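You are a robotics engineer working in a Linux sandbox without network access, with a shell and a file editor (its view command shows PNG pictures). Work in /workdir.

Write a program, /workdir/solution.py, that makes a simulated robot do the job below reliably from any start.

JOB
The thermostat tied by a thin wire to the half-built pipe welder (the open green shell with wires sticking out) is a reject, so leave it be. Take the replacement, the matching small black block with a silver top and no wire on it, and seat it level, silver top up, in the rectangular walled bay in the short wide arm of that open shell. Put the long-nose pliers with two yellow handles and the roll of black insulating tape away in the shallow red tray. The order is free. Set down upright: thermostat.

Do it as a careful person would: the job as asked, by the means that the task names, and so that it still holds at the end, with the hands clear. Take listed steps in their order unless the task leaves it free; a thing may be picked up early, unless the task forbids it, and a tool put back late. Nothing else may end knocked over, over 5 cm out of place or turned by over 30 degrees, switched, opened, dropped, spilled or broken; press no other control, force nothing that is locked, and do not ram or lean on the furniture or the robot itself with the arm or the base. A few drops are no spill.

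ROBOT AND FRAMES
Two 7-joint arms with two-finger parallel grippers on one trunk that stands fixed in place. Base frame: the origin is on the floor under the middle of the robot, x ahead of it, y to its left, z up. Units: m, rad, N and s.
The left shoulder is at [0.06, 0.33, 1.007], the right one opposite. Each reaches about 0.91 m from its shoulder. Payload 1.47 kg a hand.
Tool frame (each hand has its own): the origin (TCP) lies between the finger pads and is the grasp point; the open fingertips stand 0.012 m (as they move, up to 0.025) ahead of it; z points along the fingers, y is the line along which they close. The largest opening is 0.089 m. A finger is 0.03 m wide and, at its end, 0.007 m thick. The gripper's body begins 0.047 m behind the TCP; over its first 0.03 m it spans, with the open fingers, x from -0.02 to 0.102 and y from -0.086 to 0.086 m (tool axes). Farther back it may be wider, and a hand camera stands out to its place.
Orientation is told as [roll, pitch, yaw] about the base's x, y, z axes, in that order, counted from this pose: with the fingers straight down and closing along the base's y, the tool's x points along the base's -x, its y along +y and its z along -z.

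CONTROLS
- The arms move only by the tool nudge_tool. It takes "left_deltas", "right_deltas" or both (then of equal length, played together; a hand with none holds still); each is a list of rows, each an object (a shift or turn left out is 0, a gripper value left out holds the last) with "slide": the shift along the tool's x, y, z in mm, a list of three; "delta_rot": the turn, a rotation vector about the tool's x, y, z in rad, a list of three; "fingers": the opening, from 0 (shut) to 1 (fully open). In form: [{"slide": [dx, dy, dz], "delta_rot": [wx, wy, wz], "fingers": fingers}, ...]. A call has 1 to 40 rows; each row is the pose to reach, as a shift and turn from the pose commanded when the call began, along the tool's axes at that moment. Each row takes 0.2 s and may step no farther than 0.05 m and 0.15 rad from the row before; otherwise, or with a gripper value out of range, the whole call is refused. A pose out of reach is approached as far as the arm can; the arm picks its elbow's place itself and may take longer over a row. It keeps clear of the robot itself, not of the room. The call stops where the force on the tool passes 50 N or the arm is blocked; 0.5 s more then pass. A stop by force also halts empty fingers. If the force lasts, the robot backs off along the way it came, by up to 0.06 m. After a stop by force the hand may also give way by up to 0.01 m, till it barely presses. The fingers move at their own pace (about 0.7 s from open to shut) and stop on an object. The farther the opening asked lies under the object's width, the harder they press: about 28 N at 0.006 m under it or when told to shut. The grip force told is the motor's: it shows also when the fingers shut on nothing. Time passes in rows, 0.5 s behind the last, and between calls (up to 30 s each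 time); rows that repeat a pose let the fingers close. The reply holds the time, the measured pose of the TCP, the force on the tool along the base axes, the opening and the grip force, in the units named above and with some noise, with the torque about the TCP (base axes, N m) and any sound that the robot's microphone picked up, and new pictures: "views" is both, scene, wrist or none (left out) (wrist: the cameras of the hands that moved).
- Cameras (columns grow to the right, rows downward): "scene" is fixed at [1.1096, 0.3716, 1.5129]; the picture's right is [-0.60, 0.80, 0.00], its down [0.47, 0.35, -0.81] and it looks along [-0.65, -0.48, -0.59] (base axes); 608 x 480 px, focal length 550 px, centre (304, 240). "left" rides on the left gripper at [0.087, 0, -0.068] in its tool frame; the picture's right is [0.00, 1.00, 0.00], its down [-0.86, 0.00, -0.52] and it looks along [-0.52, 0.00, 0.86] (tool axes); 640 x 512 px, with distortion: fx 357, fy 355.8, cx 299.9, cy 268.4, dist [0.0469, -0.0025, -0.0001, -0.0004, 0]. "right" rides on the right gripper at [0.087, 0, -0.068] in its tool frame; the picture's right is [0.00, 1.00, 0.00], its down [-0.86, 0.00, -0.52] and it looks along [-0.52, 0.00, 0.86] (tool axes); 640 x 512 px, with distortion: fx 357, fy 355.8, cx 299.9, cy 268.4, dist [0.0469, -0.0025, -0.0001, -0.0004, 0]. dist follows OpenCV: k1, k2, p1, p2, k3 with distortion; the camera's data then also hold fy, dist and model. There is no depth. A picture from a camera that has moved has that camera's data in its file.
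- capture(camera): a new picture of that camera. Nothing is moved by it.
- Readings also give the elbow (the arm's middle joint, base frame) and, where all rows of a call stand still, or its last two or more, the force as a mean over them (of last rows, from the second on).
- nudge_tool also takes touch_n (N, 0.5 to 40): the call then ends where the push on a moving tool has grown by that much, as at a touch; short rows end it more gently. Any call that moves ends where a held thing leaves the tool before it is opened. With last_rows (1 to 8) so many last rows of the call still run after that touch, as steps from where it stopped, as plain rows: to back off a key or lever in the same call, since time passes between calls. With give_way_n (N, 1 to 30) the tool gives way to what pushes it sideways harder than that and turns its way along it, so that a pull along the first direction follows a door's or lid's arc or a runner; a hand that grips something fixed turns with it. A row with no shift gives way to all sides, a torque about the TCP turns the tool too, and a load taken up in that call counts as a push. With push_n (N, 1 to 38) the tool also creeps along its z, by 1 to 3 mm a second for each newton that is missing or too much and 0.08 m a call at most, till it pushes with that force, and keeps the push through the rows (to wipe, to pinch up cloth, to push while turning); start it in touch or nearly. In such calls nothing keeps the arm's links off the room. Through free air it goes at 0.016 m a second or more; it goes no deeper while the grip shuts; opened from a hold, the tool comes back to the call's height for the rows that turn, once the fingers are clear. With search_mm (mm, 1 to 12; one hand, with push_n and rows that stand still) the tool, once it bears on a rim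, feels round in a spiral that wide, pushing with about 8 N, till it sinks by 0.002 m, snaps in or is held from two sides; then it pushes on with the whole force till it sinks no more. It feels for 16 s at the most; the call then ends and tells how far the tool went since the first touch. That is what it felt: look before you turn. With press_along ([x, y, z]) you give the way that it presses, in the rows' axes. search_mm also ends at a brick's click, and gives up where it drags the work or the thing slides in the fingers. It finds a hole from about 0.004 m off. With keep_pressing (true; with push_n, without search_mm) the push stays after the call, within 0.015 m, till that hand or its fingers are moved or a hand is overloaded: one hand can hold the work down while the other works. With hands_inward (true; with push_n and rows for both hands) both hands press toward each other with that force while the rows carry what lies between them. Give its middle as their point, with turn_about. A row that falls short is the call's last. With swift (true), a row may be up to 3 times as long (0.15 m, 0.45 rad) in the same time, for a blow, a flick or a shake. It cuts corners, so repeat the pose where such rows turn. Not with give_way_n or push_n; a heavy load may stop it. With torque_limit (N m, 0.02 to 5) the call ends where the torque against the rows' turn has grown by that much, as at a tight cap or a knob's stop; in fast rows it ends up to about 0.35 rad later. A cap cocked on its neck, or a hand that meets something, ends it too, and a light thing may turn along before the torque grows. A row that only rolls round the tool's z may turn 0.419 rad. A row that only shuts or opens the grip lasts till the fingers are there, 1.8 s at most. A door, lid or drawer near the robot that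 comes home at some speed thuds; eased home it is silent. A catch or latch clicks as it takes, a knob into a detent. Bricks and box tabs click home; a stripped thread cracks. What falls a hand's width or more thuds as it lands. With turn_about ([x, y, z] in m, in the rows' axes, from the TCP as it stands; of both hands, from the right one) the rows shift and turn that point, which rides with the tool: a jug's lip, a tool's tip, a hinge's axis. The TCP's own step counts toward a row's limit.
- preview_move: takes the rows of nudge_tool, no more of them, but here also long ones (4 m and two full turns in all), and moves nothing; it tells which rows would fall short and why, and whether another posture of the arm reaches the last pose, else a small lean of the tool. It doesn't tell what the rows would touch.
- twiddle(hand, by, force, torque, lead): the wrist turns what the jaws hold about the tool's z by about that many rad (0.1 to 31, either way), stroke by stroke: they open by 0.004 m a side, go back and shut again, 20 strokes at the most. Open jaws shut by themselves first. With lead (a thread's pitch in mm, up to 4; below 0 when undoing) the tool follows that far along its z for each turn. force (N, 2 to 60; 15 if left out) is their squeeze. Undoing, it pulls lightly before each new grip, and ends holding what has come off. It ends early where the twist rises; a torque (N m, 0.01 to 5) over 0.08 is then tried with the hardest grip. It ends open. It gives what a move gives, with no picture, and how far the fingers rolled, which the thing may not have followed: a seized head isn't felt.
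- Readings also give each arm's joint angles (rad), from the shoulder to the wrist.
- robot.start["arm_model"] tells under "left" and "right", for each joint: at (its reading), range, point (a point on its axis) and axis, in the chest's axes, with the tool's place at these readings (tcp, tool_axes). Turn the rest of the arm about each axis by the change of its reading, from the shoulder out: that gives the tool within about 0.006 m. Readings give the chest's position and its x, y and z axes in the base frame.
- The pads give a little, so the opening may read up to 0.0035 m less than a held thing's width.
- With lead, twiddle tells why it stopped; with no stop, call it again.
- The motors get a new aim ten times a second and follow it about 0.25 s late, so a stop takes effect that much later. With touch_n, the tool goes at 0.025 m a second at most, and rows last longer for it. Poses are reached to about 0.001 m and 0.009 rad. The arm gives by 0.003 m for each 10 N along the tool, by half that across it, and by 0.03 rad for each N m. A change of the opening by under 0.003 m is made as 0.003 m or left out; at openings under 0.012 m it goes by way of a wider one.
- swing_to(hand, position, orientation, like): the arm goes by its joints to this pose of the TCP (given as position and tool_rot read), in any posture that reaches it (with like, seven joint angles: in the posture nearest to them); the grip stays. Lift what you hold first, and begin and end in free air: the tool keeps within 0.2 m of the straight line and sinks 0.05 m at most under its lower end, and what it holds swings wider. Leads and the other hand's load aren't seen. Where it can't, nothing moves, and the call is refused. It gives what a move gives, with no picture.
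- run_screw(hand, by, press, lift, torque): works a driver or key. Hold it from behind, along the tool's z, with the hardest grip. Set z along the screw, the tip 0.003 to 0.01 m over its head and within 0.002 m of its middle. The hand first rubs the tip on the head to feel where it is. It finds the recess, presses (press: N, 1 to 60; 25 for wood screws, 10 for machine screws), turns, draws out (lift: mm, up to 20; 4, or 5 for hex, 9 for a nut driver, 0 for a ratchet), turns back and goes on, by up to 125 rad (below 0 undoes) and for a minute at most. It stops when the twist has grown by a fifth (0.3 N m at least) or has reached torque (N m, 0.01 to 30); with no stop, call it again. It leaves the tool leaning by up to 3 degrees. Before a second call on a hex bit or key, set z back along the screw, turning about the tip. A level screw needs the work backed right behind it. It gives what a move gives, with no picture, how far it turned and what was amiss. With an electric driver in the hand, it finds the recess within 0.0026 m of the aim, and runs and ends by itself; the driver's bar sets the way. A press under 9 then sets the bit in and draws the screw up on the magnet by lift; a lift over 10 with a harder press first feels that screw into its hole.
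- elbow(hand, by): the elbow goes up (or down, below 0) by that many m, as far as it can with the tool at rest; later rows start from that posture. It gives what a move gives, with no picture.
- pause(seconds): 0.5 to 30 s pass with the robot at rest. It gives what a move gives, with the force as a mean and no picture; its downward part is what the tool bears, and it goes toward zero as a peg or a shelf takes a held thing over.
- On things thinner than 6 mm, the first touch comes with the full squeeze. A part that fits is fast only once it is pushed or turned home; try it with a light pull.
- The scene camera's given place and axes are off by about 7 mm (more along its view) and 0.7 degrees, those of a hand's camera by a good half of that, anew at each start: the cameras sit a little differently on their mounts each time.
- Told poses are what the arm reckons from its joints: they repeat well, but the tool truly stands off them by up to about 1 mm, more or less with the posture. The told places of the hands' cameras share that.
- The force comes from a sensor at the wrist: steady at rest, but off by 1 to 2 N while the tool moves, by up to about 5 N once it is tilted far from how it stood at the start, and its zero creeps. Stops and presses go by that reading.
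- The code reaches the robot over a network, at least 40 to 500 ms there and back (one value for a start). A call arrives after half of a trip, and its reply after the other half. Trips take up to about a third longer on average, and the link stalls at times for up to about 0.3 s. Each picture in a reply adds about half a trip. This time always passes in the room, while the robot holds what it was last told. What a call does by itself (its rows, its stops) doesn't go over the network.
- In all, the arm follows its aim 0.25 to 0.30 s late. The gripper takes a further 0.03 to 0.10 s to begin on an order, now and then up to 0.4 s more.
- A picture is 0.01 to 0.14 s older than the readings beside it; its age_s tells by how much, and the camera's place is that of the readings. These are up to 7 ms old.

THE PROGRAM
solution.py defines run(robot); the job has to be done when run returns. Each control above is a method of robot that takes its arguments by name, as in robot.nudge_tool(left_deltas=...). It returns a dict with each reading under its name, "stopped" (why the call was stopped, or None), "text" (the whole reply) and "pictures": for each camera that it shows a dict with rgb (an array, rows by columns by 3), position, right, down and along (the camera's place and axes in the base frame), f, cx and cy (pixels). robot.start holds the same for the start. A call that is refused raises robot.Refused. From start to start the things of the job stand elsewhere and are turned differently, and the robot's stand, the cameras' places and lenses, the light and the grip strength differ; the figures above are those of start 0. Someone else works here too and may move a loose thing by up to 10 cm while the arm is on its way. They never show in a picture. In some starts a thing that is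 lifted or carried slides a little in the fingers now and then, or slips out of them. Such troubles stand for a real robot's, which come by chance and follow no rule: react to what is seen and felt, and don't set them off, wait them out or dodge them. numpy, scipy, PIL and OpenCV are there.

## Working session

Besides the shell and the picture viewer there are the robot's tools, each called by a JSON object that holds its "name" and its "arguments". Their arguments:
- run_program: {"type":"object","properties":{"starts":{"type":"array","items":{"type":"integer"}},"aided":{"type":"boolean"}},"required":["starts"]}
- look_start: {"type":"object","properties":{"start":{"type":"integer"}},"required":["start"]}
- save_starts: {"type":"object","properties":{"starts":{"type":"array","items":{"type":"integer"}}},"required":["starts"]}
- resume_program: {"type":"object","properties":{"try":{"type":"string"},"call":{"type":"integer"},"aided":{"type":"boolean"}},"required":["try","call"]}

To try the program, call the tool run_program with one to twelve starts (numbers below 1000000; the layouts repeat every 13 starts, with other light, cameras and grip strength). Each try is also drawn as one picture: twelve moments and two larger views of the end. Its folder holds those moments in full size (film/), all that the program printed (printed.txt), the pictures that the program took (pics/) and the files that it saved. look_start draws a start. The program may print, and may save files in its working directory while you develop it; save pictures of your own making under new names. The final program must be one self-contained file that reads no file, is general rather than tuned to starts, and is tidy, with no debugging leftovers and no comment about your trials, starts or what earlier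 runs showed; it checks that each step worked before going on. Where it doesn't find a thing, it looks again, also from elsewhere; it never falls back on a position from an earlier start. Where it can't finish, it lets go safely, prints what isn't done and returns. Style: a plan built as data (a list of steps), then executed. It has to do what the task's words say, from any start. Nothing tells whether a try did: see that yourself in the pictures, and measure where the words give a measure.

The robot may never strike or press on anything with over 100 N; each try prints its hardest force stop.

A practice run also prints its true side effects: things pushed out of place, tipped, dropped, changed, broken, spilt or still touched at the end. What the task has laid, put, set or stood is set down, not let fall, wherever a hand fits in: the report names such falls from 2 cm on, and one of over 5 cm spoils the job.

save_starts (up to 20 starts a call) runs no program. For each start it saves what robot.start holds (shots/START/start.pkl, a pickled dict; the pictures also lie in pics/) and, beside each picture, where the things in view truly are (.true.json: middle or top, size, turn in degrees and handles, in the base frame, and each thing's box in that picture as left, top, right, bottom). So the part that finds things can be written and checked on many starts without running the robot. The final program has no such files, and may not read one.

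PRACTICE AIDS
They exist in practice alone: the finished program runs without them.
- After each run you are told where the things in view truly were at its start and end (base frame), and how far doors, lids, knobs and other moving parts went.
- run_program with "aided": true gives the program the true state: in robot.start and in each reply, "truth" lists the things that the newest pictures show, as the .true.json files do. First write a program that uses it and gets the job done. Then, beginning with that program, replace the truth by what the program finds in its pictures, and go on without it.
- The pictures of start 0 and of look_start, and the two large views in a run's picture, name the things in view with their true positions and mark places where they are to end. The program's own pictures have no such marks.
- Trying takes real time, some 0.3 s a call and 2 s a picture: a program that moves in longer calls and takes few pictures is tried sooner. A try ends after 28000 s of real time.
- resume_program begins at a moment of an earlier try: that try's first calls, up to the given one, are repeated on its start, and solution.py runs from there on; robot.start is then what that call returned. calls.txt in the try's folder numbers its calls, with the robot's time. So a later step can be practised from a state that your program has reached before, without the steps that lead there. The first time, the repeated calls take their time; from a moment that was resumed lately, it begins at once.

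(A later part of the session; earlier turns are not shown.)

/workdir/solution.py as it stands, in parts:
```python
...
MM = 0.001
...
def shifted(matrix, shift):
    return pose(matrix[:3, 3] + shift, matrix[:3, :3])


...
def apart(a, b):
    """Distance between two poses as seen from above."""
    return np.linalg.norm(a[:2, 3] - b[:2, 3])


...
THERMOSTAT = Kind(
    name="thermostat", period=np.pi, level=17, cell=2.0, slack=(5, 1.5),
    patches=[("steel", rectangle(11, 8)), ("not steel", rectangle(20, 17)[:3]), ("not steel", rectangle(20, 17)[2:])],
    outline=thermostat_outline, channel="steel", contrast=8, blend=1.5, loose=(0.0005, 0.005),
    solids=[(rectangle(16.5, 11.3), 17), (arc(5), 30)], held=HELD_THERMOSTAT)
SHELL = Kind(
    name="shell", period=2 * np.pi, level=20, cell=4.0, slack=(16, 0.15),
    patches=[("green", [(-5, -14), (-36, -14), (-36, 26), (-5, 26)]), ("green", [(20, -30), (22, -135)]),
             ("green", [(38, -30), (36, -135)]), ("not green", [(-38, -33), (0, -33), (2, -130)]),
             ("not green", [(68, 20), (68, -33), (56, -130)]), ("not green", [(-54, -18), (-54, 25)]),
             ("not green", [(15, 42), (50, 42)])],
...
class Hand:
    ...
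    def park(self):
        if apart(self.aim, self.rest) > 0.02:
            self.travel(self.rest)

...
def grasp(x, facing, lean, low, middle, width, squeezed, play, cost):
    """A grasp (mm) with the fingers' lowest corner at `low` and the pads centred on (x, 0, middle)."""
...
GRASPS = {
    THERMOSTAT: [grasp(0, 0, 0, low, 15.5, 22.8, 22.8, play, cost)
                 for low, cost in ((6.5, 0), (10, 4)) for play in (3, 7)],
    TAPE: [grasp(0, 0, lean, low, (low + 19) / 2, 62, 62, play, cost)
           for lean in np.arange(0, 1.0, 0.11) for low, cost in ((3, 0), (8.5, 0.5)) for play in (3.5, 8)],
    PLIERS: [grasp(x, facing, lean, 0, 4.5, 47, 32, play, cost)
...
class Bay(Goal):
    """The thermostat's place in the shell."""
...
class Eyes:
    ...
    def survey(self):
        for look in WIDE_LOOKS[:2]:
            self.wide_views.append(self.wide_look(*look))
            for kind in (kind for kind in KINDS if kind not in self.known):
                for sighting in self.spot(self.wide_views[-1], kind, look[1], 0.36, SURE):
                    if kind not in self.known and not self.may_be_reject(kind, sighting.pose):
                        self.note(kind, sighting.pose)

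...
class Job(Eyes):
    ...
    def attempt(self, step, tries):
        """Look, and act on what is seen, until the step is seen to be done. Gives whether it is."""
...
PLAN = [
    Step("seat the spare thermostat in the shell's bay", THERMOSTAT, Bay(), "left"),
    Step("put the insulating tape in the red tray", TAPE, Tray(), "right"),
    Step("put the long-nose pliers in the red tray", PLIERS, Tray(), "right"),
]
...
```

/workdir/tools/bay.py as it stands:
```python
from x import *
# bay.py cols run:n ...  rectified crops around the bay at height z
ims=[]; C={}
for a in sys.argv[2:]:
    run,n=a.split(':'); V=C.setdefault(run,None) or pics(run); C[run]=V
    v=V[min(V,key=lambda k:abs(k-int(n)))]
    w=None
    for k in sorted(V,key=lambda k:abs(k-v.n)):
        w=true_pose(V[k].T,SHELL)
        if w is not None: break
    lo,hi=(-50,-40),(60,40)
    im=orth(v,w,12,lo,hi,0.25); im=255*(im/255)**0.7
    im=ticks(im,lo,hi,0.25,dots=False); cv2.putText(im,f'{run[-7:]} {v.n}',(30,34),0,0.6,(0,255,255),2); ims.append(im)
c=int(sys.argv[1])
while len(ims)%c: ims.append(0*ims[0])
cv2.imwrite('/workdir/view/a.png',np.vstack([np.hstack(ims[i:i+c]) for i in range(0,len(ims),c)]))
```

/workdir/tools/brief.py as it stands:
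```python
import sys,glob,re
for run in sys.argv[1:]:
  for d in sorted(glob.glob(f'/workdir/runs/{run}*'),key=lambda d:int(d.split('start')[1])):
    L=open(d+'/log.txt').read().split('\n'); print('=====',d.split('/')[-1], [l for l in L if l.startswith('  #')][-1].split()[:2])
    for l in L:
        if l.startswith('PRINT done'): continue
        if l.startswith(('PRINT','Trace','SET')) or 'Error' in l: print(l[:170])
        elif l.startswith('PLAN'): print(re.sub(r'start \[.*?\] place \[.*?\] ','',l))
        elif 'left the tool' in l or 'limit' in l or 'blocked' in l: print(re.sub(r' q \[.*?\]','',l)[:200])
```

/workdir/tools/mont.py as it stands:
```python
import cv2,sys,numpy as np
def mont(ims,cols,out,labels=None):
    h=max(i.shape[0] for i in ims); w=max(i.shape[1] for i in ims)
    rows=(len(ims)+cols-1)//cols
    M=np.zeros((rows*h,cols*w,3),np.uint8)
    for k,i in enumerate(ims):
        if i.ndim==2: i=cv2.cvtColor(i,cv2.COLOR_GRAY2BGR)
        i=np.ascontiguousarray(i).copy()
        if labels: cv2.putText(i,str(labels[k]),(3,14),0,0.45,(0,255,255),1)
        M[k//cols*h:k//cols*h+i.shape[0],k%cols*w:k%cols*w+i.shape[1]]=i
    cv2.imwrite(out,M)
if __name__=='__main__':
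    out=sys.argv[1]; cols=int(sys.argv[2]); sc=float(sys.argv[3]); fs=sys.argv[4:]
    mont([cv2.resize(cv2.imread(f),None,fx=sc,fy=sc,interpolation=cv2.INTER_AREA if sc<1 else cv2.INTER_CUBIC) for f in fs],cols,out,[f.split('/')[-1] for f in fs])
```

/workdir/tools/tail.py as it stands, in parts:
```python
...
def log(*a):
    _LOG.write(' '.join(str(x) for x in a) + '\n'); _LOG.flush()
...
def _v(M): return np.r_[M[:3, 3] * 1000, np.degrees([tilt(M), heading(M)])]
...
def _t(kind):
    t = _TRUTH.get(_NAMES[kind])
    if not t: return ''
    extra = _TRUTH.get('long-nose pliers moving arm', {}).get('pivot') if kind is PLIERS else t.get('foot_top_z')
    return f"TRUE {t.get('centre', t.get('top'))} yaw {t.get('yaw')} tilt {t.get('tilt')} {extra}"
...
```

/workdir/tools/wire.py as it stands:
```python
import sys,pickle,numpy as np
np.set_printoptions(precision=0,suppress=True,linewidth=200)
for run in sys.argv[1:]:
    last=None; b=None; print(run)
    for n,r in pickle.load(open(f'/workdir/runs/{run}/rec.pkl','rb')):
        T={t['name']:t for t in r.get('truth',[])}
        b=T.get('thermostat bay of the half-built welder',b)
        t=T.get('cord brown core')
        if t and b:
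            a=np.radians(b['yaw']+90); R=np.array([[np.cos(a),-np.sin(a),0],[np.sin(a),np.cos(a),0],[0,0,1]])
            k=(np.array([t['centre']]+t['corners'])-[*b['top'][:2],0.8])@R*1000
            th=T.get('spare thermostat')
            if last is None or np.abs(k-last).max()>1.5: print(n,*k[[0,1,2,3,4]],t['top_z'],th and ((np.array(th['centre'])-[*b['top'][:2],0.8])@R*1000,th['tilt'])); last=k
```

View /workdir/view/a.png

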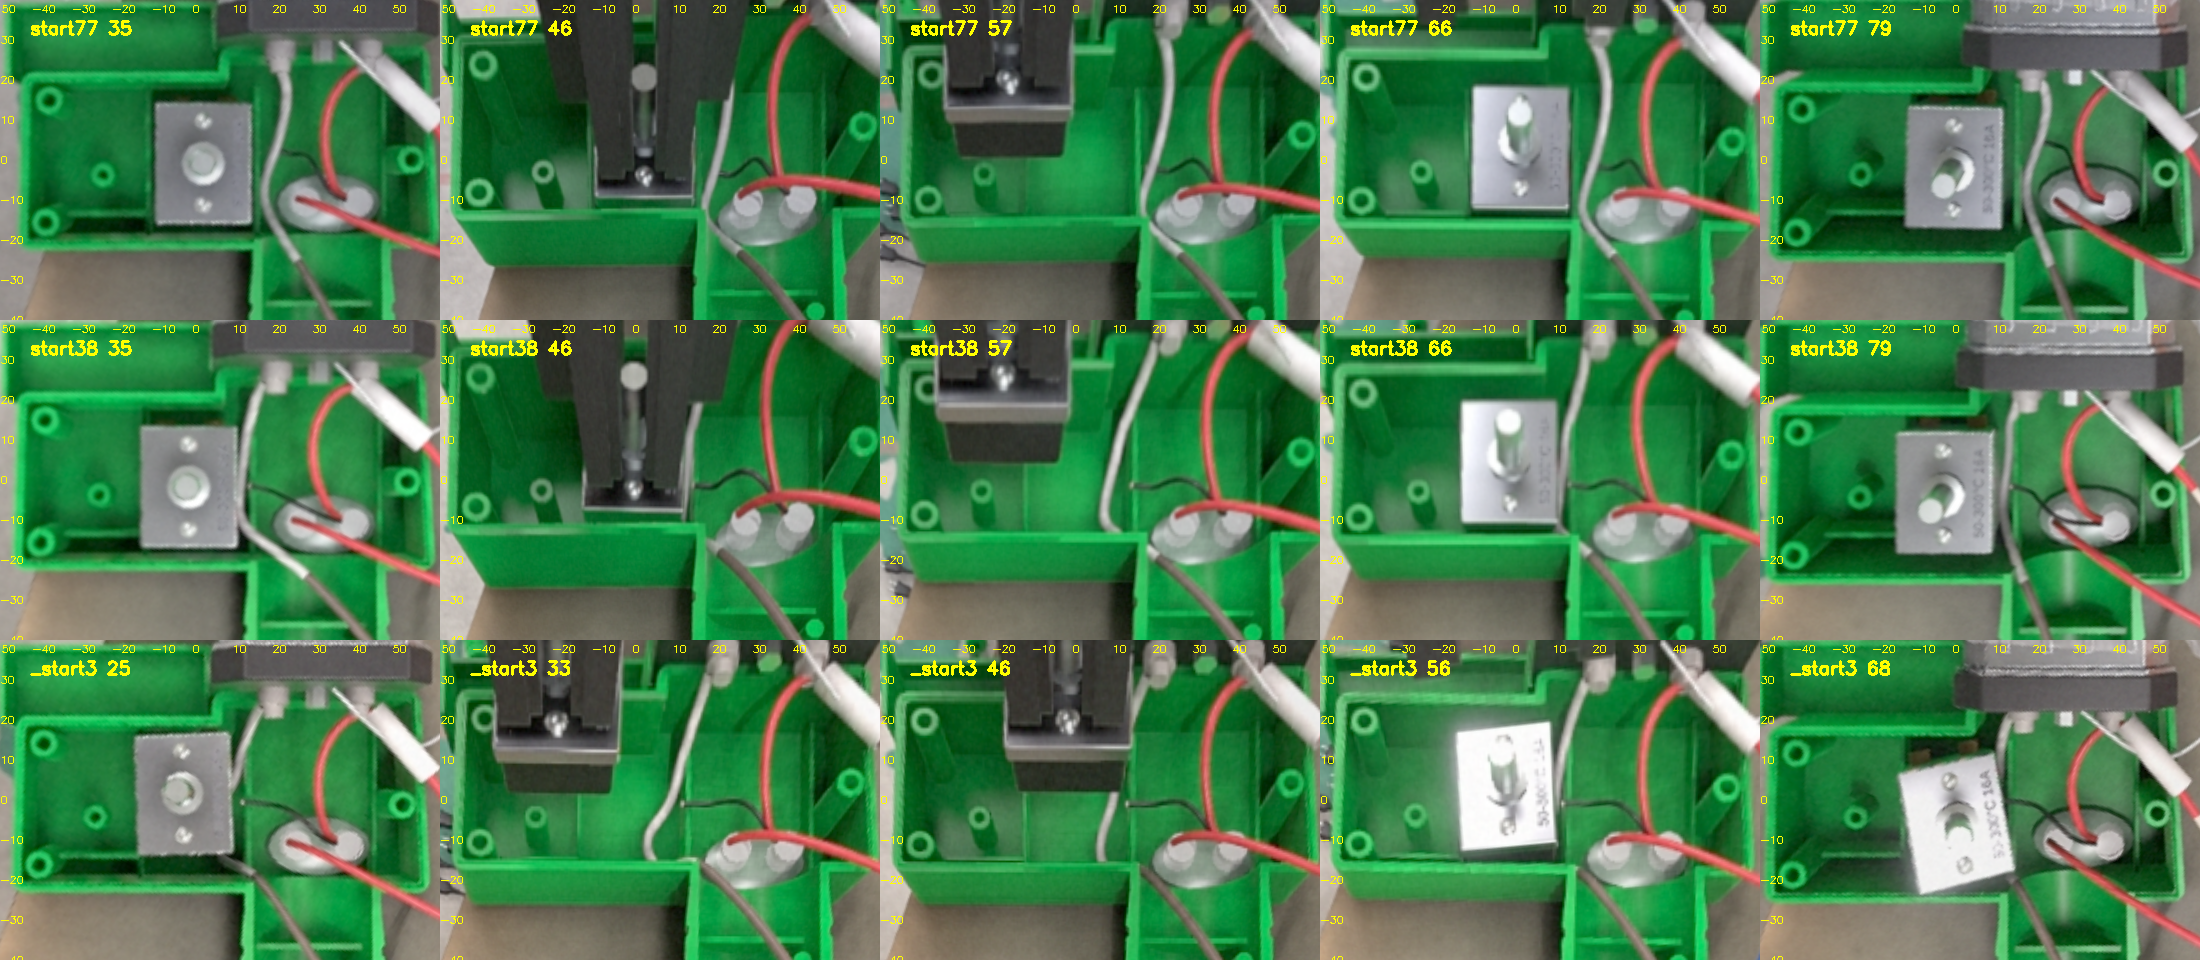

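```bash
cd /workdir; python tools/wire.py 019_start77 019_start38 019_start3 | cut -c1-150; cat tools/exp5.py; cat tools/x.py | head -40; ls runs/019_start77/pics | tr '\n' ' ' | sed 's/[0-9]*_[a-z]*.json //g'
```

```text
019_start77
4 [ 28. -28.  23.] [ 66. -75.  14.] [17. 24. 23.] [ 2. -4. 16.] [ 66. -75.  14.] 0.831 (array([ -96., -298.,   15.]), 0)
28 [ 34. -32.  21.] [ 69. -80.  14.] [17. 24. 23.] [17. 24. 23.] [ 64. -79.  20.] 0.831 (array([ 1., -0., 24.]), 0)
29 [ 33. -33.  19.] [ 68. -79.  14.] [16. 23. 23.] [16. 23. 23.] [ 62. -80.  19.] 0.829 (array([ 0.,  0., 19.]), 0)
30 [ 34. -32.  19.] [ 68. -79.  14.] [16. 23. 23.] [16. 23. 23.] [ 60. -79.  22.] 0.83 (array([ 0.,  0., 17.]), 0)
31 [ 32. -31.  16.] [ 68. -79.  14.] [16. 23. 23.] [16. 23. 23.] [ 61. -79.  18.] 0.826 (array([ 0.,  0., 17.]), 0)
58 [ 32. -31.  16.] [ 65. -80.  14.] [16. 24. 23.] [16. 24. 23.] [ 59. -80.  18.] 0.826 (array([-1.,  1., 19.]), 1)
019_start38
4 [ 28. -28.  23.] [ 66. -75.  14.] [17. 24. 23.] [ 2. -4. 16.] [ 66. -75.  14.] 0.831 (array([ -96., -298.,   15.]), 0)
17 [ 23. -29.  22.] [ 55. -79.  13.] [17. 24. 23.] [-3. -5. 17.] [ 55. -79.  13.] 0.83 (array([ -61., -204.,   15.]), 0)
28 [ 33. -28.  18.] [ 63. -81.  13.] [16. 24. 23.] [14. 22. 16.] [ 63. -81.  13.] 0.828 (array([-2.,  1., 22.]), 0)
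29 [ 34. -28.  18.] [ 65. -82.  13.] [16. 24. 23.] [13. 19. 13.] [ 65. -82.  13.] 0.827 (array([-2.,  1., 22.]), 0)
30 [ 35. -28.  18.] [ 65. -82.  13.] [16. 24. 23.] [14. 21. 16.] [ 65. -82.  13.] 0.828 (array([-2., -0., 17.]), 0)
42 [ 29. -30.  18.] [ 62. -80.  13.] [16. 23. 23.] [16. 23. 23.] [ 62. -80.  13.] 0.827 (array([-1., -1., 51.]), 3)
44 [ 26. -31.  19.] [ 58. -81.  13.] [17. 24. 23.] [17. 24. 23.] [ 53. -81.  19.] 0.83 (array([-1., -1., 20.]), 5)
56 [ 26. -29.  18.] [ 58. -81.  14.] [17. 24. 23.] [11. 13.  9.] [ 56. -81.  17.] 0.828 (array([-2., -0., 52.]), 3)
58 [ 25. -30.  18.] [ 54. -82.  14.] [16. 24. 23.] [16. 24. 23.] [ 51. -81.  17.] 0.829 (array([-2.,  1., 19.]), 0)
72 [ 25. -30.  18.] [ 52. -82.  14.] [17. 24. 23.] [17. 24. 23.] [ 50. -82.  17.] 0.83 (array([-2.,  1., 19.]), 1)
019_start3
4 [ 21. -30.  22.] [ 52. -82.  13.] [17. 24. 23.] [-1. -3. 16.] [ 52. -82.  13.] 0.83 (array([ -42., -229.,   15.]), 0)
13 [ 24. -27.  17.] [ 53. -81.  13.] [17. 24. 23.] [17. 24. 23.] [ 53. -81.  13.] 0.827 (array([-2.,  2., 24.]), 0)
18 [ 23. -27.  17.] [ 50. -81.  13.] [15. 23. 23.] [15. 23. 23.] [ 50. -81.  13.] 0.827 (array([ 0.,  0., 23.]), 0)
19 [ 24. -27.  16.] [ 50. -81.  13.] [15. 23. 23.] [13. 21. 16.] [ 50. -81.  13.] 0.827 (array([-1.,  0., 20.]), 0)
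20 [ 24. -27.  16.] [ 50. -81.  13.] [15. 23. 23.] [15. 22. 19.] [ 50. -81.  13.] 0.827 (array([-2.,  1., 20.]), 5)
21 [ 24. -26.  16.] [ 50. -80.  14.] [15. 23. 23.] [15. 21. 15.] [ 50. -80.  14.] 0.827 (array([-3.,  3., 19.]), 7)
23 [ 23. -27.  15.] [ 53. -81.  13.] [15. 23. 23.] [15. 21. 15.] [ 53. -81.  13.] 0.825 (array([-2.,  3., 19.]), 1)
24 [ 24. -26.  16.] [ 52. -80.  13.] [15. 23. 23.] [15. 22. 19.] [ 52. -80.  13.] 0.825 (array([-3.,  3., 19.]), 6)
32 [ 23. -27.  18.] [ 50. -81.  14.] [15. 23. 23.] [15. 22. 19.] [ 50. -81.  14.] 0.828 (array([-3.,  3., 54.]), 7)
34 [ 24. -28.  18.] [ 49. -81.  14.] [16. 23. 23.] [14. 21. 16.] [ 49. -81.  14.] 0.83 (array([-2.,  1., 19.]), 2)
46 [ 24. -27.  17.] [ 52. -80.  14.] [16. 23. 23.] [13. 19. 13.] [ 52. -80.  14.] 0.828 (array([-2.,  2., 52.]), 0)
48 [ 24. -28.  17.] [ 49. -81.  14.] [16. 23. 23.] [14. 21. 16.] [ 49. -81.  14.] 0.829 (array([ 0.,  0., 20.]), 1)
60 [ 23. -27.  17.] [ 51. -80.  14.] [15. 23. 23.] [11. 19. 13.] [ 51. -80.  14.] 0.828 (array([-3.,  0., 52.]), 7)
62 [ 24. -27.  17.] [ 51. -80.  14.] [15. 23. 23.] [14. 22. 15.] [ 51. -80.  14.] 0.828 (array([ 2.,  0., 21.]), 11)

def _run(robot):
    job = Job(robot)
    hand = job.hand('left')
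    v = job.wide_look(*WIDE_LOOKS[1]); job.close_views.append(v)
    job.note(SHELL, job.spot(v, SHELL, WIDE_LOOKS[1][1], 0.36, SURE)[0].pose)
    job.locate(SHELL, 'left')
    for path in ([(10, 12)], [(10, 12), (16, 18)], [(10, 12), (22, 22)], [(10, 12), (26, 24)]):
        S = job.known[SHELL]
        def at(x, z): return pose(moved(S, (x * MM, 0, z * MM + fingertip(0.002))), tool_rotation(heading(S) - np.pi / 2))
        hand.travel(at(-12, 40), opening=0.0)
        hand.move(at(-12, 12), *[at(*p) for p in path], pace=0.004, touch=6, picture=True)
        hand.move(shifted(hand.aim, 0.02 * UP), pace=0.004)
        job.locate(SHELL, 'left')
        log('RES look', _REC[-1][0])
from dev import *
from PIL import Image
def load(run,name):
    p=json.load(open(f'/workdir/runs/{run}/pics/{name}.json')); p['rgb']=np.array(Image.open(f'/workdir/runs/{run}/pics/{name}.png').convert('RGB')); return p
def pics(run):
    """list of (n, reply, side, view) for a logged run"""
    import re
    rec=dict(pickle.load(open(f'/workdir/runs/{run}/rec.pkl','rb')))
    ns=[int(m.group(1)) for m in re.finditer(r'#(\d+) .*(PIC|capture)',open(f'/workdir/runs/{run}/log.txt').read())]
    files=[f.split('/')[-1][:-4] for f in sorted(glob.glob(f'/workdir/runs/{run}/pics/*.png')) if '/000_' not in f]
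    assert len(ns)==len(files),(len(ns),len(files))
    out=[];mounts={};rgb={}
    for n,f in zip(ns,files):
        side=f.split('_')[1]; p=load(run,f); r=rec[n] if n in rec else rec[n-1]
        if side=='scene': continue
        if side not in mounts: mounts[side]=camera_mount(p,r[side+'_gripper_width'])[0]
        v=View(p,tool_of(r,side),mounts[side],r[side+'_gripper_width'],rgb.get(side)); rgb[side]=v.bench_rgb
        v.n,v.reply,v.side,v.file=n,r,side,f; v.T={t['name']:t for t in r.get('truth',[])}
        out.append(v)
    return {v.n:v for v in out}
000_left.png 000_right.png 000_scene.png 003_right.png 007_left.png 008_left.png 010_left.png 014_right.png 019_right.png 028_left.png 030_left.png 032_left.png 033_left.png 038_left.png 040_left.png 050_left.png 051_left.png 053_left.png 054_left.png 059_left.png 060_left.png 064_left.png 067_left.png 068_left.png 070_left.png 071_left.png 076_left.png 077_left.png 081_left.png 084_left.png 085_left.png 087_left.png 088_left.png 093_left.png 094_left.png 098_left.png 101_left.png 102_left.png 103_left.png 
```

```bash
cd /workdir; grep RES runs/017*/log.txt | tr '\n' ' '; python tools/wire.py 017_start38 017_start3 | cut -c1-100; cd tools; python bay.py 5 $(for s in 38 3; do echo 017_start$s:2; for n in $(grep RES ../runs/017_start$s/log.txt | awk '{print $3}'); do echo 017_start$s:$n; done; done)
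```

```text
runs/017_start3/log.txt:RES look 8 runs/017_start3/log.txt:RES look 13 runs/017_start3/log.txt:RES look 18 runs/017_start3/log.txt:RES look 23 runs/017_start38/log.txt:RES look 8 runs/017_start38/log.txt:RES look 13 runs/017_start38/log.txt:RES look 18 runs/017_start38/log.txt:RES look 23 017_start38
1 [ 28. -28.  23.] [ 66. -75.  14.] [17. 24. 23.] [ 2. -4. 16.] [ 66. -75.  14.] 0.831 (array([ -96.
5 [ 40. -30.  25.] [ 67. -79.  13.] [17. 24. 23.] [17. 24. 23.] [ 67. -79.  13.] 0.835 (array([ -97.
6 [ 44. -26.  27.] [ 74. -66.  20.] [17. 24. 23.] [13. 17. 22.] [ 67. -79.  13.] 0.839 (array([ -97.
7 [ 38. -24.  31.] [ 65. -69.  18.] [17. 24. 23.] [11. 15. 27.] [ 60. -78.  13.] 0.847 (array([ -97.
8 [ 36. -25.  31.] [ 65. -69.  19.] [17. 24. 23.] [ 9. 12. 28.] [ 60. -78.  13.] 0.846 (array([ -97.
10 [ 49. -19.  29.] [ 66. -67.  14.] [17. 24. 23.] [17. 24. 23.] [ 60. -78.  13.] 0.846 (array([ -97
12 [ 40. -24.  32.] [ 65. -68.  18.] [17. 24. 23.] [11. 15. 28.] [ 59. -78.  14.] 0.849 (array([ -97
15 [ 49. -18.  28.] [ 65. -67.  13.] [17. 24. 23.] [17. 24. 23.] [ 59. -78.  14.] 0.844 (array([ -97
17 [ 24. -28.  22.] [ 59. -78.  14.] [17. 24. 23.] [-1. -6. 17.] [ 59. -78.  14.] 0.83 (array([ -97.
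20 [ 56. -26.  23.] [ 80. -69.  22.] [17. 24. 23.] [17. 24. 23.] [ 74. -80.  13.] 0.827 (array([ -97
21 [ 34. -31.  24.] [ 68. -79.  13.] [17. 24. 23.] [17. 24. 23.] [ 66. -79.  17.] 0.834 (array([ -97
017_start3
1 [ 21. -30.  22.] [ 52. -82.  13.] [17. 24. 23.] [-1. -3. 16.] [ 52. -82.  13.] 0.83 (array([ -42.,
5 [ 36. -31.  26.] [ 53. -81.  18.] [17. 24. 23.] [17. 24. 23.] [ 52. -82.  14.] 0.839 (array([ -42.
6 [ 42. -28.  26.] [ 64. -71.  17.] [17. 24. 23.] [15. 21. 22.] [ 55. -82.  11.] 0.839 (array([ -42.
7 [ 23. -30.  22.] [ 55. -82.  11.] [17. 24. 23.] [ 1. -3. 16.] [ 55. -82.  11.] 0.829 (array([ -42.
10 [ 45. -30.  24.] [ 64. -71.  24.] [17. 24. 23.] [17. 24. 23.] [ 55. -82.  11.] 0.83 (array([ -42.
11 [ 44. -26.  26.] [ 64. -70.  14.] [17. 24. 23.] [15. 21. 24.] [ 55. -82.  11.] 0.842 (array([ -42
12 [ 38. -27.  28.] [ 62. -70.  17.] [17. 24. 23.] [10. 14. 26.] [ 55. -82.  11.] 0.844 (array([ -42
15 [ 48. -21.  26.] [ 59. -76.  13.] [17. 24. 23.] [17. 24. 23.] [ 54. -82.  14.] 0.84 (array([ -42.
16 [ 46. -24.  27.] [ 62. -73.  14.] [17. 24. 23.] [17. 24. 23.] [ 54. -82.  14.] 0.845 (array([ -42
17 [ 25. -31.  23.] [ 54. -82.  14.] [17. 24. 23.] [ 2. -8. 17.] [ 54. -82.  14.] 0.833 (array([ -42
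18 [ 25. -31.  23.] [ 54. -82.  14.] [17. 24. 23.] [17. 24. 23.] [ 54. -82.  14.] 0.833 (array([ -42
20 [ 52. -28.  21.] [ 72. -70.  17.] [17. 24. 23.] [17. 24. 23.] [ 58. -83.  11.] 0.83 (array([ -42.
21 [ 45. -27.  26.] [ 68. -71.  15.] [17. 24. 23.] [15. 21. 23.] [ 58. -83.  12.] 0.841 (array([ -42
```

View /workdir/view/a.png

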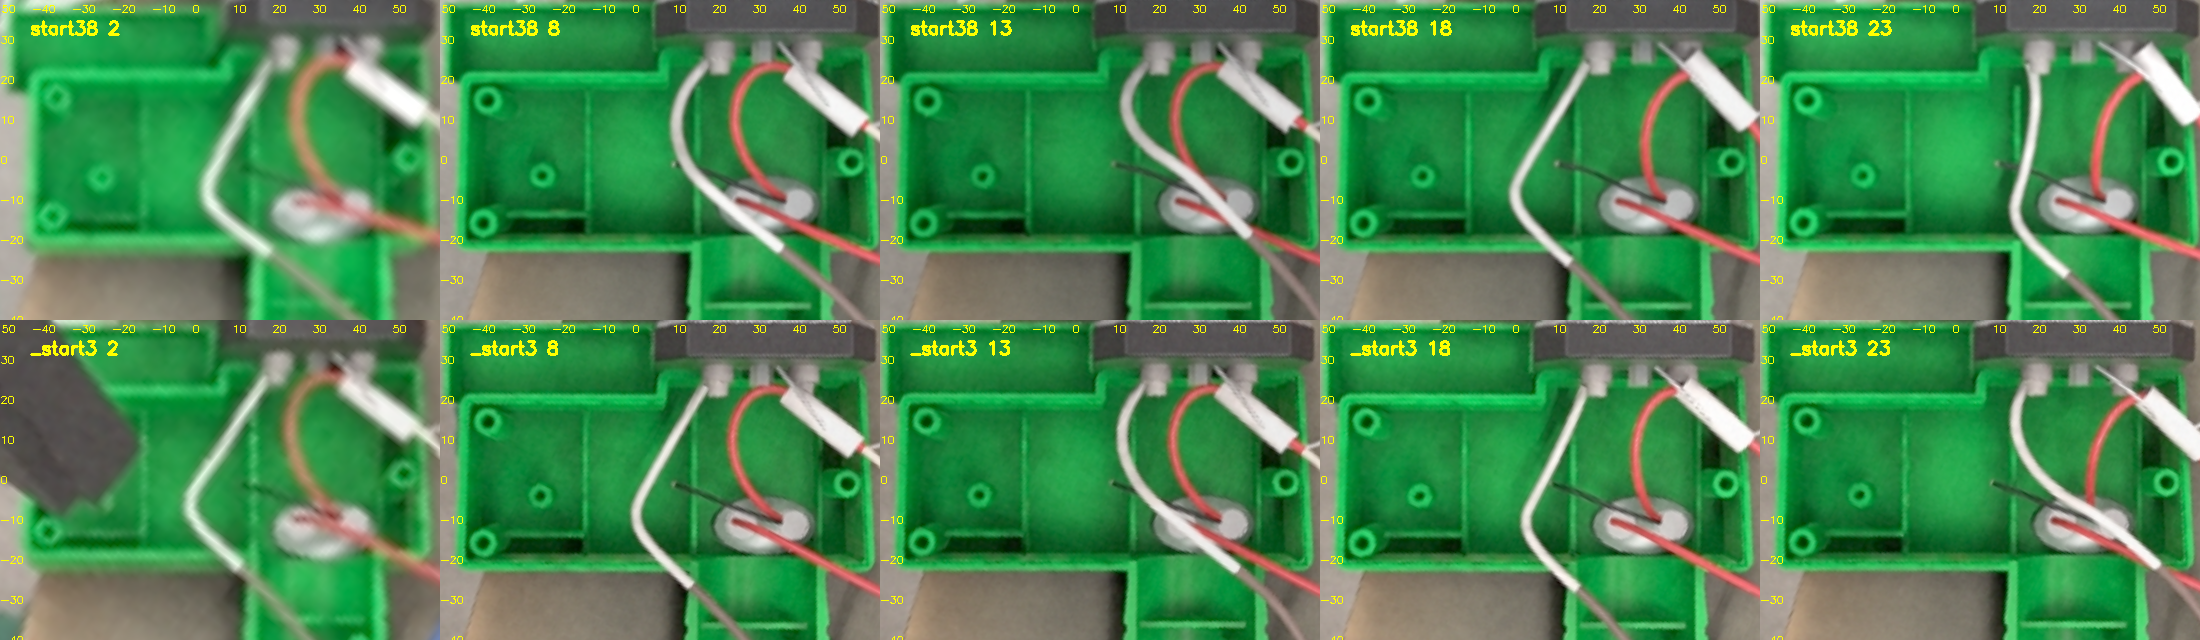

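```bash
cd /workdir; cat > tools/exp8.py <<'EOF'

PLAN[1:] = []
PATH = ((-18, 36), (-18, 11.7), (-9, 11.7), (-4, 10), (5, 10), (0.5, 9.5), (0.5, 3))
def sweep(self, place, known):
    return [shifted(place, known[SHELL][:3, :3] @ (x * MM, 0, z * MM)) for x, z in PATH]
Bay.way_in = sweep
GRASPS[THERMOSTAT] = [grasp(0, 0, 0, 20.7, 26, 6, 6, 5, 0)]
Bay.press = None
Bay.ledge = 0
def fit_held(view, kind, expected, pads): return expected, 1.0
_holds = Bay.holds
def holds(self, kind, known):
    r = _holds(self, kind, known)
    if apart(known[SHELL], known[kind]) < 0.02: log('SET result', r, _v(known[kind]), _t(THERMOSTAT), _t(SHELL)[:40])
    return False
Bay.holds = holds
def _run(robot):
    job = Job(robot); job.survey()
    job.attempt(PLAN[0], 5)
    job.hands['left'].park()
EOF
cat src/*.py tools/tail.py tools/exp8.py > solution.py; python -c "import solution"; rm -f log.txt
```

```text
(no output)
```

{"name": "run_program", "arguments": {"starts": [77,38,3], "aided": true}}

```text
start 77: the program ran to its end; ended at 214 s after 74 calls; force stops 0; side effects: none; picture: runs/020_start77/film.png
truly, at the start (base frame, m): spare thermostat middle [0.627, -0.084, 0.815], turned 163.0 degrees; thermostat bay of the half-built welder top [0.632, 0.229, 0.802], turned -73.0 degrees; long-nose pliers middle [0.684, -0.035, 0.805], turned -176.0 degrees; thermostat tray middle [0.835, -0.197, 0.821], turned 20.0 degrees; insulating tape middle [0.651, -0.21, 0.809], turned 38.0 degrees; cord brown core middle [0.667, 0.21, 0.823]; black lamp link middle [0.655, 0.231, 0.813]; half-built pipe welder middle [0.639, 0.222, 0.82], turned -73.0 degrees; short red lamp lead middle [0.665, 0.247, 0.826]; rubber band middle [0.641, 0.295, 0.822];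 short lead sleeve middle [0.669, 0.255, 0.829], turned -23.0 degrees; bubble wrap middle [0.638, 0.322, 0.82], its own corners [[0.642, 0.369, 0.817], [0.662, 0.295, 0.827], [0.68, 0.283, 0.826], [0.65, 0.365, 0.809]], 44% lying open; long red lamp lead middle [0.704, 0.224, 0.826]; taped sheet of dot stickers middle [0.582, 0.305, 0.754], its own corners [[0.568, 0.34, 0.72], [0.568, 0.27, 0.72], [0.598, 0.27, 0.788], [0.598, 0.34, 0.788]], 46% lying open; cord blue core middle [0.715, 0.208, 0.823]; thermostat capillary middle [0.703, 0.263, 0.823]
truly, at the end (base frame, m): spare thermostat middle [0.631, 0.23, 0.817], turned 104.0 degrees; thermostat bay of the half-built welder top [0.632, 0.229, 0.802], turned -73.0 degrees; long-nose pliers middle [0.697, -0.027, 0.807], turned -173.0 degrees; thermostat tray middle [0.835, -0.197, 0.821], turned 20.0 degrees; insulating tape middle [0.651, -0.21, 0.809], turned 38.0 degrees; taped sheet of dot stickers middle [0.587, 0.41, 0.768], its own corners [[0.577, 0.43, 0.748], [0.577, 0.39, 0.748], [0.598, 0.39, 0.788], [0.598, 0.43, 0.788]], 53% lying open; bubble wrap middle [0.638, 0.322, 0.82], its own corners [[0.642, 0.369, 0.817], [0.662, 0.295, 0.827], [0.68, 0.283, 0.826], [0.65, 0.365, 0.809]], 44% lying open; rubber band middle [0.641, 0.295, 0.822]; taped sheet of dot stickers middle [0.582, 0.305, 0.754], its own corners [[0.568, 0.34, 0.72], [0.568, 0.27, 0.72], [0.598, 0.27, 0.788], [0.598, 0.34, 0.788]], 46% lying open; half-built pipe welder middle [0.639, 0.221, 0.82], turned -73.0 degrees; short lead sleeve middle [0.669, 0.255, 0.829], turned -22.0 degrees; short red lamp lead middle [0.664, 0.247, 0.826]; black lamp link middle [0.655, 0.231, 0.813]; solder wire middle [0.744, 0.425, 0.82];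 thermostat capillary middle [0.703, 0.263, 0.823]; meter mode key middle [0.774, 0.362, 0.858], slid to -0.0 (shut 0.0, open 0.002)
truly, parts that move: long-nose pliers moving arm turns from 0 (shut) to -14 (open) degrees: 0 at the start, 0 to 0 on the way, 0 at the end; meter mode key slides from 0 (shut) to 2 (open) mm: -0 at the start, -0 to -0 on the way, -0 at the end

start 38: the program ran to its end; ended at 219 s after 74 calls; force stops 0; side effects: none; picture: runs/020_start38/film.png
truly, at the start (base frame, m): spare thermostat middle [0.627, -0.084, 0.815], turned 163.0 degrees; thermostat bay of the half-built welder top [0.632, 0.229, 0.802], turned -73.0 degrees; long-nose pliers middle [0.684, -0.035, 0.805], turned -176.0 degrees; thermostat tray middle [0.835, -0.197, 0.821], turned 20.0 degrees; insulating tape middle [0.651, -0.21, 0.809], turned 38.0 degrees; long-nose pliers moving arm middle [0.658, -0.058, 0.805], turned to 0.0 degrees (shut 0.0, open -14.0); cord brown core middle [0.667, 0.21, 0.823]; short red lamp lead middle [0.665, 0.247, 0.826]; half-built pipe welder middle [0.639, 0.222, 0.82], turned -73.0 degrees; short lead sleeve middle [0.669, 0.255, 0.829], turned -23.0 degrees; rubber band middle [0.641, 0.295, 0.822]
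truly, at the end (base frame, m): spare thermostat middle [0.633, 0.228, 0.817], turned 107.0 degrees; thermostat bay of the half-built welder top [0.632, 0.229, 0.802], turned -73.0 degrees; long-nose pliers middle [0.692, -0.026, 0.807], turned -171.0 degrees; thermostat tray middle [0.835, -0.197, 0.821], turned 20.0 degrees; insulating tape middle [0.651, -0.21, 0.809], turned 38.0 degrees; bubble wrap middle [0.644, 0.496, 0.813], its own corners [[0.648, 0.451, 0.819], [0.612, 0.519, 0.822], [0.605, 0.514, 0.808], [0.642, 0.451, 0.808]], 39% lying open; taped sheet of dot stickers middle [0.587, 0.41, 0.768], its own corners [[0.577, 0.43, 0.748], [0.577, 0.39, 0.748], [0.598, 0.39, 0.788], [0.598, 0.43, 0.788]], 53% lying open; bubble wrap middle [0.638, 0.322, 0.82], its own corners [[0.642, 0.369, 0.817], [0.662, 0.295, 0.827], [0.68, 0.283, 0.826], [0.65, 0.365, 0.809]], 44% lying open; rubber band middle [0.641, 0.295, 0.822]; steel stand foot middle [0.672, 0.423, 0.809], turned -63.0 degrees; taped sheet of dot stickers middle [0.582, 0.305, 0.754], its own corners [[0.568, 0.34, 0.72], [0.568, 0.27, 0.72], [0.598, 0.27, 0.788], [0.598, 0.34, 0.788]], 46% lying open; half-built pipe welder middle [0.639, 0.221, 0.82], turned -73.0 degrees; wide sleeve middle [0.693, 0.394, 0.801], turned -33.0 degrees; short lead sleeve middle [0.669, 0.255, 0.829], turned -22.0 degrees; short red lamp lead middle [0.664, 0.247, 0.826]; flat heat sink middle [0.718, 0.458, 0.808], turned 36.0 degrees
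truly, parts that move: long-nose pliers moving arm turns from 0 (shut) to -14 (open) degrees: 0 at the start, 0 to 0 on the way, 0 at the end

start 3: the program ran to its end; ended at 207 s after 72 calls; force stops 0; side effects: none; picture: runs/020_start3/film.png
truly, at the start (base frame, m): spare thermostat middle [0.609, -0.002, 0.815], turned 71.0 degrees; thermostat bay of the half-built welder top [0.582, 0.229, 0.802], turned -73.0 degrees; long-nose pliers middle [0.642, -0.078, 0.805], turned -178.0 degrees; thermostat tray middle [0.768, -0.172, 0.817], turned -91.0 degrees; insulating tape middle [0.629, -0.291, 0.809], turned 126.0 degrees; long-nose pliers moving arm middle [0.615, -0.1, 0.805], turned to 0.0 degrees (shut 0.0, open -14.0); cord brown core middle [0.611, 0.207, 0.822]; finished welder flex middle [0.705, -0.346, 0.805]; short red lamp lead middle [0.615, 0.247, 0.826]; short lead sleeve middle [0.619, 0.255, 0.829], turned -23.0 degrees; half-built pipe welder middle [0.589, 0.222, 0.82], turned -73.0 degrees; rubber band middle [0.591, 0.295, 0.822]; long red lamp lead middle [0.652, 0.216, 0.825]; cord blue core middle [0.659, 0.197, 0.823]; bubble wrap middle [0.588, 0.322, 0.82], its own corners [[0.592, 0.369, 0.817], [0.612, 0.295, 0.827], [0.63, 0.283, 0.826], [0.6, 0.365, 0.809]], 44% lying open; splice sleeve middle [0.668, 0.213, 0.827], turned -23.0 degrees
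truly, at the end (base frame, m): spare thermostat middle [0.581, 0.168, 0.815], turned 107.0 degrees; thermostat bay of the half-built welder top [0.584, 0.23, 0.802], turned -73.0 degrees; long-nose pliers middle [0.642, -0.078, 0.805], turned -178.0 degrees; thermostat tray middle [0.768, -0.172, 0.817], turned -91.0 degrees; insulating tape middle [0.629, -0.291, 0.809], turned 126.0 degrees; bubble wrap middle [0.594, 0.496, 0.813], its own corners [[0.598, 0.451, 0.819], [0.562, 0.519, 0.822], [0.555, 0.514, 0.808], [0.592, 0.451, 0.808]], 39% lying open; wrapped heating plate middle [0.595, 0.504, 0.811], turned 118.0 degrees; taped sheet of dot stickers middle [0.537, 0.41, 0.768], its own corners [[0.527, 0.43, 0.748], [0.527, 0.39, 0.748], [0.548, 0.39, 0.788], [0.548, 0.43, 0.788]], 53% lying open; bubble wrap middle [0.589, 0.322, 0.82], its own corners [[0.593, 0.37, 0.817], [0.614, 0.295, 0.827], [0.632, 0.283, 0.826], [0.601, 0.365, 0.809]], 44% lying open; steel stand foot middle [0.622, 0.423, 0.809], turned -63.0 degrees; rubber band middle [0.593, 0.295, 0.822]; wide sleeve middle [0.643, 0.394, 0.801], turned -33.0 degrees; half-built pipe welder middle [0.591, 0.222, 0.82], turned -73.0 degrees; taped sheet of dot stickers middle [0.532, 0.305, 0.754], its own corners [[0.518, 0.34, 0.72], [0.518, 0.27, 0.72], [0.548, 0.27, 0.788], [0.548, 0.34, 0.788]], 46% lying open; flat heat sink middle [0.668, 0.458, 0.808], turned 36.0 degrees; short lead sleeve middle [0.62, 0.255, 0.829], turned -22.0 degrees
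truly, parts that move: long-nose pliers moving arm turns from 0 (shut) to -14 (open) degrees: 0 at the start, 0 to 0 on the way, 0 at the end
```

```bash
cd /workdir; python tools/brief.py 020 | cut -c1-150 | grep -v '^PLAN.*Bay'; python tools/wire.py 020_start77 020_start38 020_start3 | awk '{print $1,$2,$3,$4,$5, $(NF-5),$(NF-4),$(NF-3),$(NF-2),$(NF-1),$NF}' | cut -c1-80
```

```text
===== 020_start3 ['#72', '207.3']
SET DOWN thermostat off [ 0.3  0.8 -0.2  2.5 -3.2  1.6] tips 20.9
SET result True [582.7 227.1 800.8   0.  105.5] TRUE [0.583, 0.229, 0.817] yaw 106.0 tilt 0 [0.802, 0.833] TRUE [0.582, 0.229, 0.802] yaw -73.0 til
SET DOWN thermostat off [-0.1  0.2 -1.6  0.8 -4.7 -1.6] tips 18.7
SET result True [582.5 227.4 803.9   1.6 106.3] TRUE [0.583, 0.229, 0.817] yaw 107.0 tilt 0 [0.802, 0.833] TRUE [0.582, 0.229, 0.802] yaw -73.0 til
SET DOWN thermostat off [ 0.1  0.7  2.1  0.2 -4.4  0.1] tips 23.1
SET result True [582.7 227.8 800.8   0.  107. ] TRUE [0.583, 0.23, 0.817] yaw 107.0 tilt 0 [0.802, 0.833] TRUE [0.584, 0.23, 0.802] yaw -73.0 tilt
SET DOWN thermostat off [ 0.2  0.5 -1.3 -1.4  0.8  4.4] tips 19.5
SET result True [585.2 226.6 800.7   0.  107.2] TRUE [0.585, 0.229, 0.817] yaw 107.0 tilt 0 [0.802, 0.833] TRUE [0.584, 0.23, 0.802] yaw -73.0 tilt
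PLAN thermostat left Bench cost 15.8 pads [ 0.  0. 28.] open 16 lean 0 gaps pick 1.0 place 17.4 body 20.2 3.9s
SET DOWN thermostat off [-0.2  0.2 -1.6 -2.   5.  -1.6] tips 18.7
===== 020_start38 ['#74', '219.1']
PLAN thermostat right Bench cost 9.1 pads [ 0.  0. 14.] open 41 lean 23 gaps pick 6.5 place 18.0 body 22.0 2.8s
SET DOWN thermostat off [ 0.8 -0.   1.1  1.  -0.9 -5.1] tips 5.1
SET DOWN thermostat off [ 0.7 -0.4 -0.6 -1.7 -2.9 -0. ] tips 20.5
SET result True [631.5 227.  804.2   1.6 104.3] TRUE [0.631, 0.228, 0.817] yaw 105.0 tilt 0 [0.802, 0.833] TRUE [0.632, 0.229, 0.802] yaw -73.0 til
SET DOWN thermostat off [-0.3  0.5  0.4 -0.1  0.1  2. ] tips 20.9
SET result True [632.6 227.8 804.9   1.5 107.9] TRUE [0.632, 0.23, 0.817] yaw 108.0 tilt 0 [0.802, 0.833] TRUE [0.632, 0.229, 0.802] yaw -73.0 til
SET DOWN thermostat off [ 0.5  0.4  0.9 -1.7  3.8 -3.9] tips 21.3
SET result True [632.9 228.8 805.1   1.4 106.9] TRUE [0.633, 0.23, 0.817] yaw 107.0 tilt 0 [0.802, 0.833] TRUE [0.632, 0.229, 0.802] yaw -73.0 til
SET DOWN thermostat off [0.3 1.  0.9 5.5 1.9 1.5] tips 21.1
SET result True [632.  227.8 804.1   5.9 106.9] TRUE [0.633, 0.228, 0.817] yaw 107.0 tilt 0 [0.802, 0.833] TRUE [0.632, 0.229, 0.802] yaw -73.0 til
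===== 020_start77 ['#74', '213.5']
PLAN thermostat right Bench cost 9.4 pads [ 0.  0. 14.] open 41 lean 23 gaps pick 6.7 place 18.8 body 23.0 2.7s
SET DOWN thermostat off [-0.2 -0.2  1.4  1.  -0.  -0.7] tips 5.2
SET DOWN thermostat off [ 0.1  0.1 -0.4  0.8  1.3  3.6] tips 20.1
SET result True [631.4 228.2 804.8   0.7 103.3] TRUE [0.631, 0.23, 0.817] yaw 104.0 tilt 0 [0.802, 0.833] TRUE [0.632, 0.229, 0.802] yaw -73.0 til
SET DOWN thermostat off [-0.2  1.1  1.3  0.8  0.  -5.5] tips 21.6
SET result True [633.4 229.  804.6   1.1 107.7] TRUE [0.633, 0.23, 0.817] yaw 108.0 tilt 0 [0.802, 0.833] TRUE [0.632, 0.229, 0.802] yaw -73.0 til
SET DOWN thermostat off [ 0.   0.5  0.9  0.2 -0.5 -1.1] tips 21.3
SET result True [632.6 228.5 804.2   1.5 104.9] TRUE [0.632, 0.229, 0.817] yaw 105.0 tilt 0 [0.802, 0.833] TRUE [0.632, 0.229, 0.802] yaw -73.0 til
SET DOWN thermostat off [-0.  -0.   0.6 -5.1 -1.2 -5.8] tips 21.6
SET result True [631.4 227.7 805.1   2.  104.1] TRUE [0.631, 0.23, 0.817] yaw 104.0 tilt 0 [0.802, 0.833] TRUE [0.632, 0.229, 0.802] yaw -73.0 tilawk: cmd. line:1: (FILENAME=- FNR=1) fatal: attempt to access field -4
```

```bash
cd /workdir; grep -n -B3 'SET DOWN' runs/020_start77/log.txt | grep PIC | cut -c1-60 | head -3; grep -n PIC runs/020_start77/log.txt | sed -n 7,13p | cut -c1-80;  grep -n PIC runs/020_start3/log.txt | sed -n 5,8p | cut -c1-80; cat tools/sh.py; cat tools/dev.py | head -70
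```

```text
37:  #19 67.7 nudge l n=9 [0.572, 0.2395, 0.9247] w 0.036 0.1 F [-0.3, -0.3, 0.3
40:  #20 73.2 nudge l n=6 [0.5798, 0.0444, 0.905] w 0.036 0.1 F [-0.4, -0.3, 0.4
42:  #21 75.5 nudge l n=3 [0.6083, 0.0959, 0.9051] w 0.036 0.0 F [-0.6, -0.3, 0.
47:  #22 82.4 nudge l n=4 [0.6341, 0.013, 0.9012] w 0.0156 0.1 F [-0.3, -0.2, -0
52:  #26 88.5 nudge l n=6 [0.6337, 0.0138, 0.884] w 0.006 27.1 F [-0.4, 0.0, -0.
53:  #27 91.5 nudge l n=12 [0.6151, 0.2236, 0.8833] w 0.006 26.5 F [-0.7, 0.0, -
60:  #32 102.7 nudge l n=10 [0.5734, 0.24, 0.9257] w 0.036 0.2 F [-0.2, 0.0, 0.5
22:  #7 41.4 nudge l n=12 [0.6079, -0.0029, 0.901] w 0.016 0.0 F [-0.1, -0.1, 0.
27:  #11 47.8 nudge l n=6 [0.6082, -0.0044, 0.8837] w 0.0059 26.8 F [-0.1, 0.0, 
28:  #12 51.2 nudge l n=13 [0.5641, 0.223, 0.8829] w 0.0059 26.9 F [-0.4, -0.2, 
35:  #17 62.8 nudge l n=10 [0.5222, 0.2402, 0.9253] w 0.036 0.0 F [0.1, 0.0, -0.
from x import *
# sh.py run scale cols n...   (n or n:x0,y0,w,h)
run,sc,cols=sys.argv[1],float(sys.argv[2]),int(sys.argv[3]); V=pics(run); ims=[]
for a in sys.argv[4:]:
    n,*box=a.split(":"); n=str(min(V,key=lambda k:abs(k-int(n)))); im=V[int(n)].rgb[:,:,::-1].astype(np.uint8); k=sc
    if box:
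        x,y,w=map(int,box[0].split(',')); im=im[y:y+int(w*.8),x:x+w]; k=sc*640/w
    im=cv2.resize(im,(int(640*sc),int(512*sc)),interpolation=cv2.INTER_CUBIC if k>1 else cv2.INTER_AREA); cv2.putText(im,n,(4,16),0,0.6,(0,255,255),2); ims.append(im)
while len(ims)%cols: ims.append(0*ims[0])
cv2.imwrite('/workdir/view/a.png',np.vstack([np.hstack(ims[i:i+cols]) for i in range(0,len(ims),cols)]))
import sys,glob,pickle,json,numpy as np,cv2
sys.path.insert(0,'/workdir/tools')
from mont import mont
np.set_printoptions(precision=2,suppress=True,linewidth=170)
for f in sorted(glob.glob('/workdir/src/*.py')): exec(compile(open(f).read(),f,'exec'))
def data(s,run='006'):
    T,D=pickle.load(open(f'/workdir/runs/{run}_start{s}/data.pkl','rb')); return T,dict(D)
def shot(s): return pickle.load(open(f'/workdir/shots/{s}/start.pkl','rb'))
def draw(view,outline,where,sc=3,pad=25,gamma=1.0,size=None,color=(255,0,255)):
    px=view.pixels(moved(where,outline[:,:3])); lo=px.min(0)-pad; hi=px.max(0)+pad
    if size: c=(lo+hi)/2; lo=c-np.array(size)/2/sc; hi=c+np.array(size)/2/sc
    M=np.array([[sc,0,-lo[0]*sc],[0,sc,-lo[1]*sc]],float)
    im=cv2.warpAffine((255*(view.rgb[:,:,::-1]/255)**gamma).astype(np.uint8),M,tuple(np.round((hi-lo)*sc).astype(int).tolist()),flags=cv2.INTER_CUBIC)
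    for u in (px-lo)*sc: cv2.circle(im,(int(u[0]*8),int(u[1]*8)),8,color,-1,cv2.LINE_AA,3)
    return im
def vec(M): return np.r_[M[:3,3]*1000,Rotation.from_matrix(M[:3,:3]).as_rotvec()*1000]
def truth(r,name):
    for t in r['truth']:
        if t['name']==name: return t
def orth(view,where,z,lo,hi,res=0.2):
    a=np.arange(lo[0],hi[0],res); b=np.arange(lo[1],hi[1],res); A,B=np.meshgrid(a,b)
    return sample(view.rgb,view.pixels(moved(where,np.stack([A,B,np.full(A.shape,z)],-1)*MM)))[::-1,:,::-1]
def ticks(im,lo,hi,res=0.2,step=10,dots=True):
    im=np.ascontiguousarray(im.clip(0,255).astype(np.uint8)); H=im.shape[0]
    for a in range(int(np.ceil(lo[0]/step))*step,int(hi[0]),step):
        c=int(round((a-lo[0])/res)); cv2.putText(im,str(a),(c-8,12),0,0.35,(0,255,255),1)
        for b in range(int(np.ceil(lo[1]/step))*step,int(hi[1]),step):
            r=H-1-int(round((b-lo[1])/res)); cv2.putText(im,str(b),(0,r+4),0,0.35,(0,255,255),1)
            if dots: cv2.circle(im,(c,r),1,(255,0,255),-1)
    return im
def true_pose(T,kind):
    try:
        if kind is THERMOSTAT: t=T['spare thermostat']; return flat_pose(*t['centre'][:2],.8,np.radians(t['yaw']))@pose((-.0012,0,0))
        if kind is SHELL: t=T['thermostat bay of the half-built welder']; return flat_pose(*t['top'][:2],.8,np.radians(t['yaw']+90))
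        if kind is PLIERS: return flat_pose(*T['long-nose pliers moving arm']['pivot'][:2],.8,np.radians(T['long-nose pliers']['yaw']+180))
        if kind is TAPE: t=T['insulating tape']; return flat_pose(*t['centre'][:2],t['centre'][2]-.0095,0)
        if kind is TRAY: t=T['thermostat tray']; return flat_pose(*t['centre'][:2],t['centre'][2]-.015,np.radians(t['yaw']))
    except KeyError: return None
def err(p,t,kind):
    d=(p[:3,3]-t[:3,3])*1000
    return np.r_[d,np.degrees(wrapped(heading(p)-heading(t),kind.period)) if kind.period else 0]
_R=pickle.load(open('/workdir/view/mounts.pkl','rb'))
def tool_of(r,side): return pose(r[side+'_position'],Rotation.from_euler('xyz',r[side+'_tool_rot']).as_matrix()@np.diag([-1,1,-1]))
def views(s,tag,D=None,run='006'):
    D=D or data(s,run)[1]; r=D[tag]
    c=[k for k in r['pictures'] if k!='scene'][0]; sv='survey'+c[0].upper()
    return View(r['pictures'][c],tool_of(r,c),CAMERA_ON_TOOL@_R[s,c,sv][0],r[c+'_gripper_width'],View(D[sv]['pictures'][c],tool_of(D[sv],c)).bench_rgb)
```

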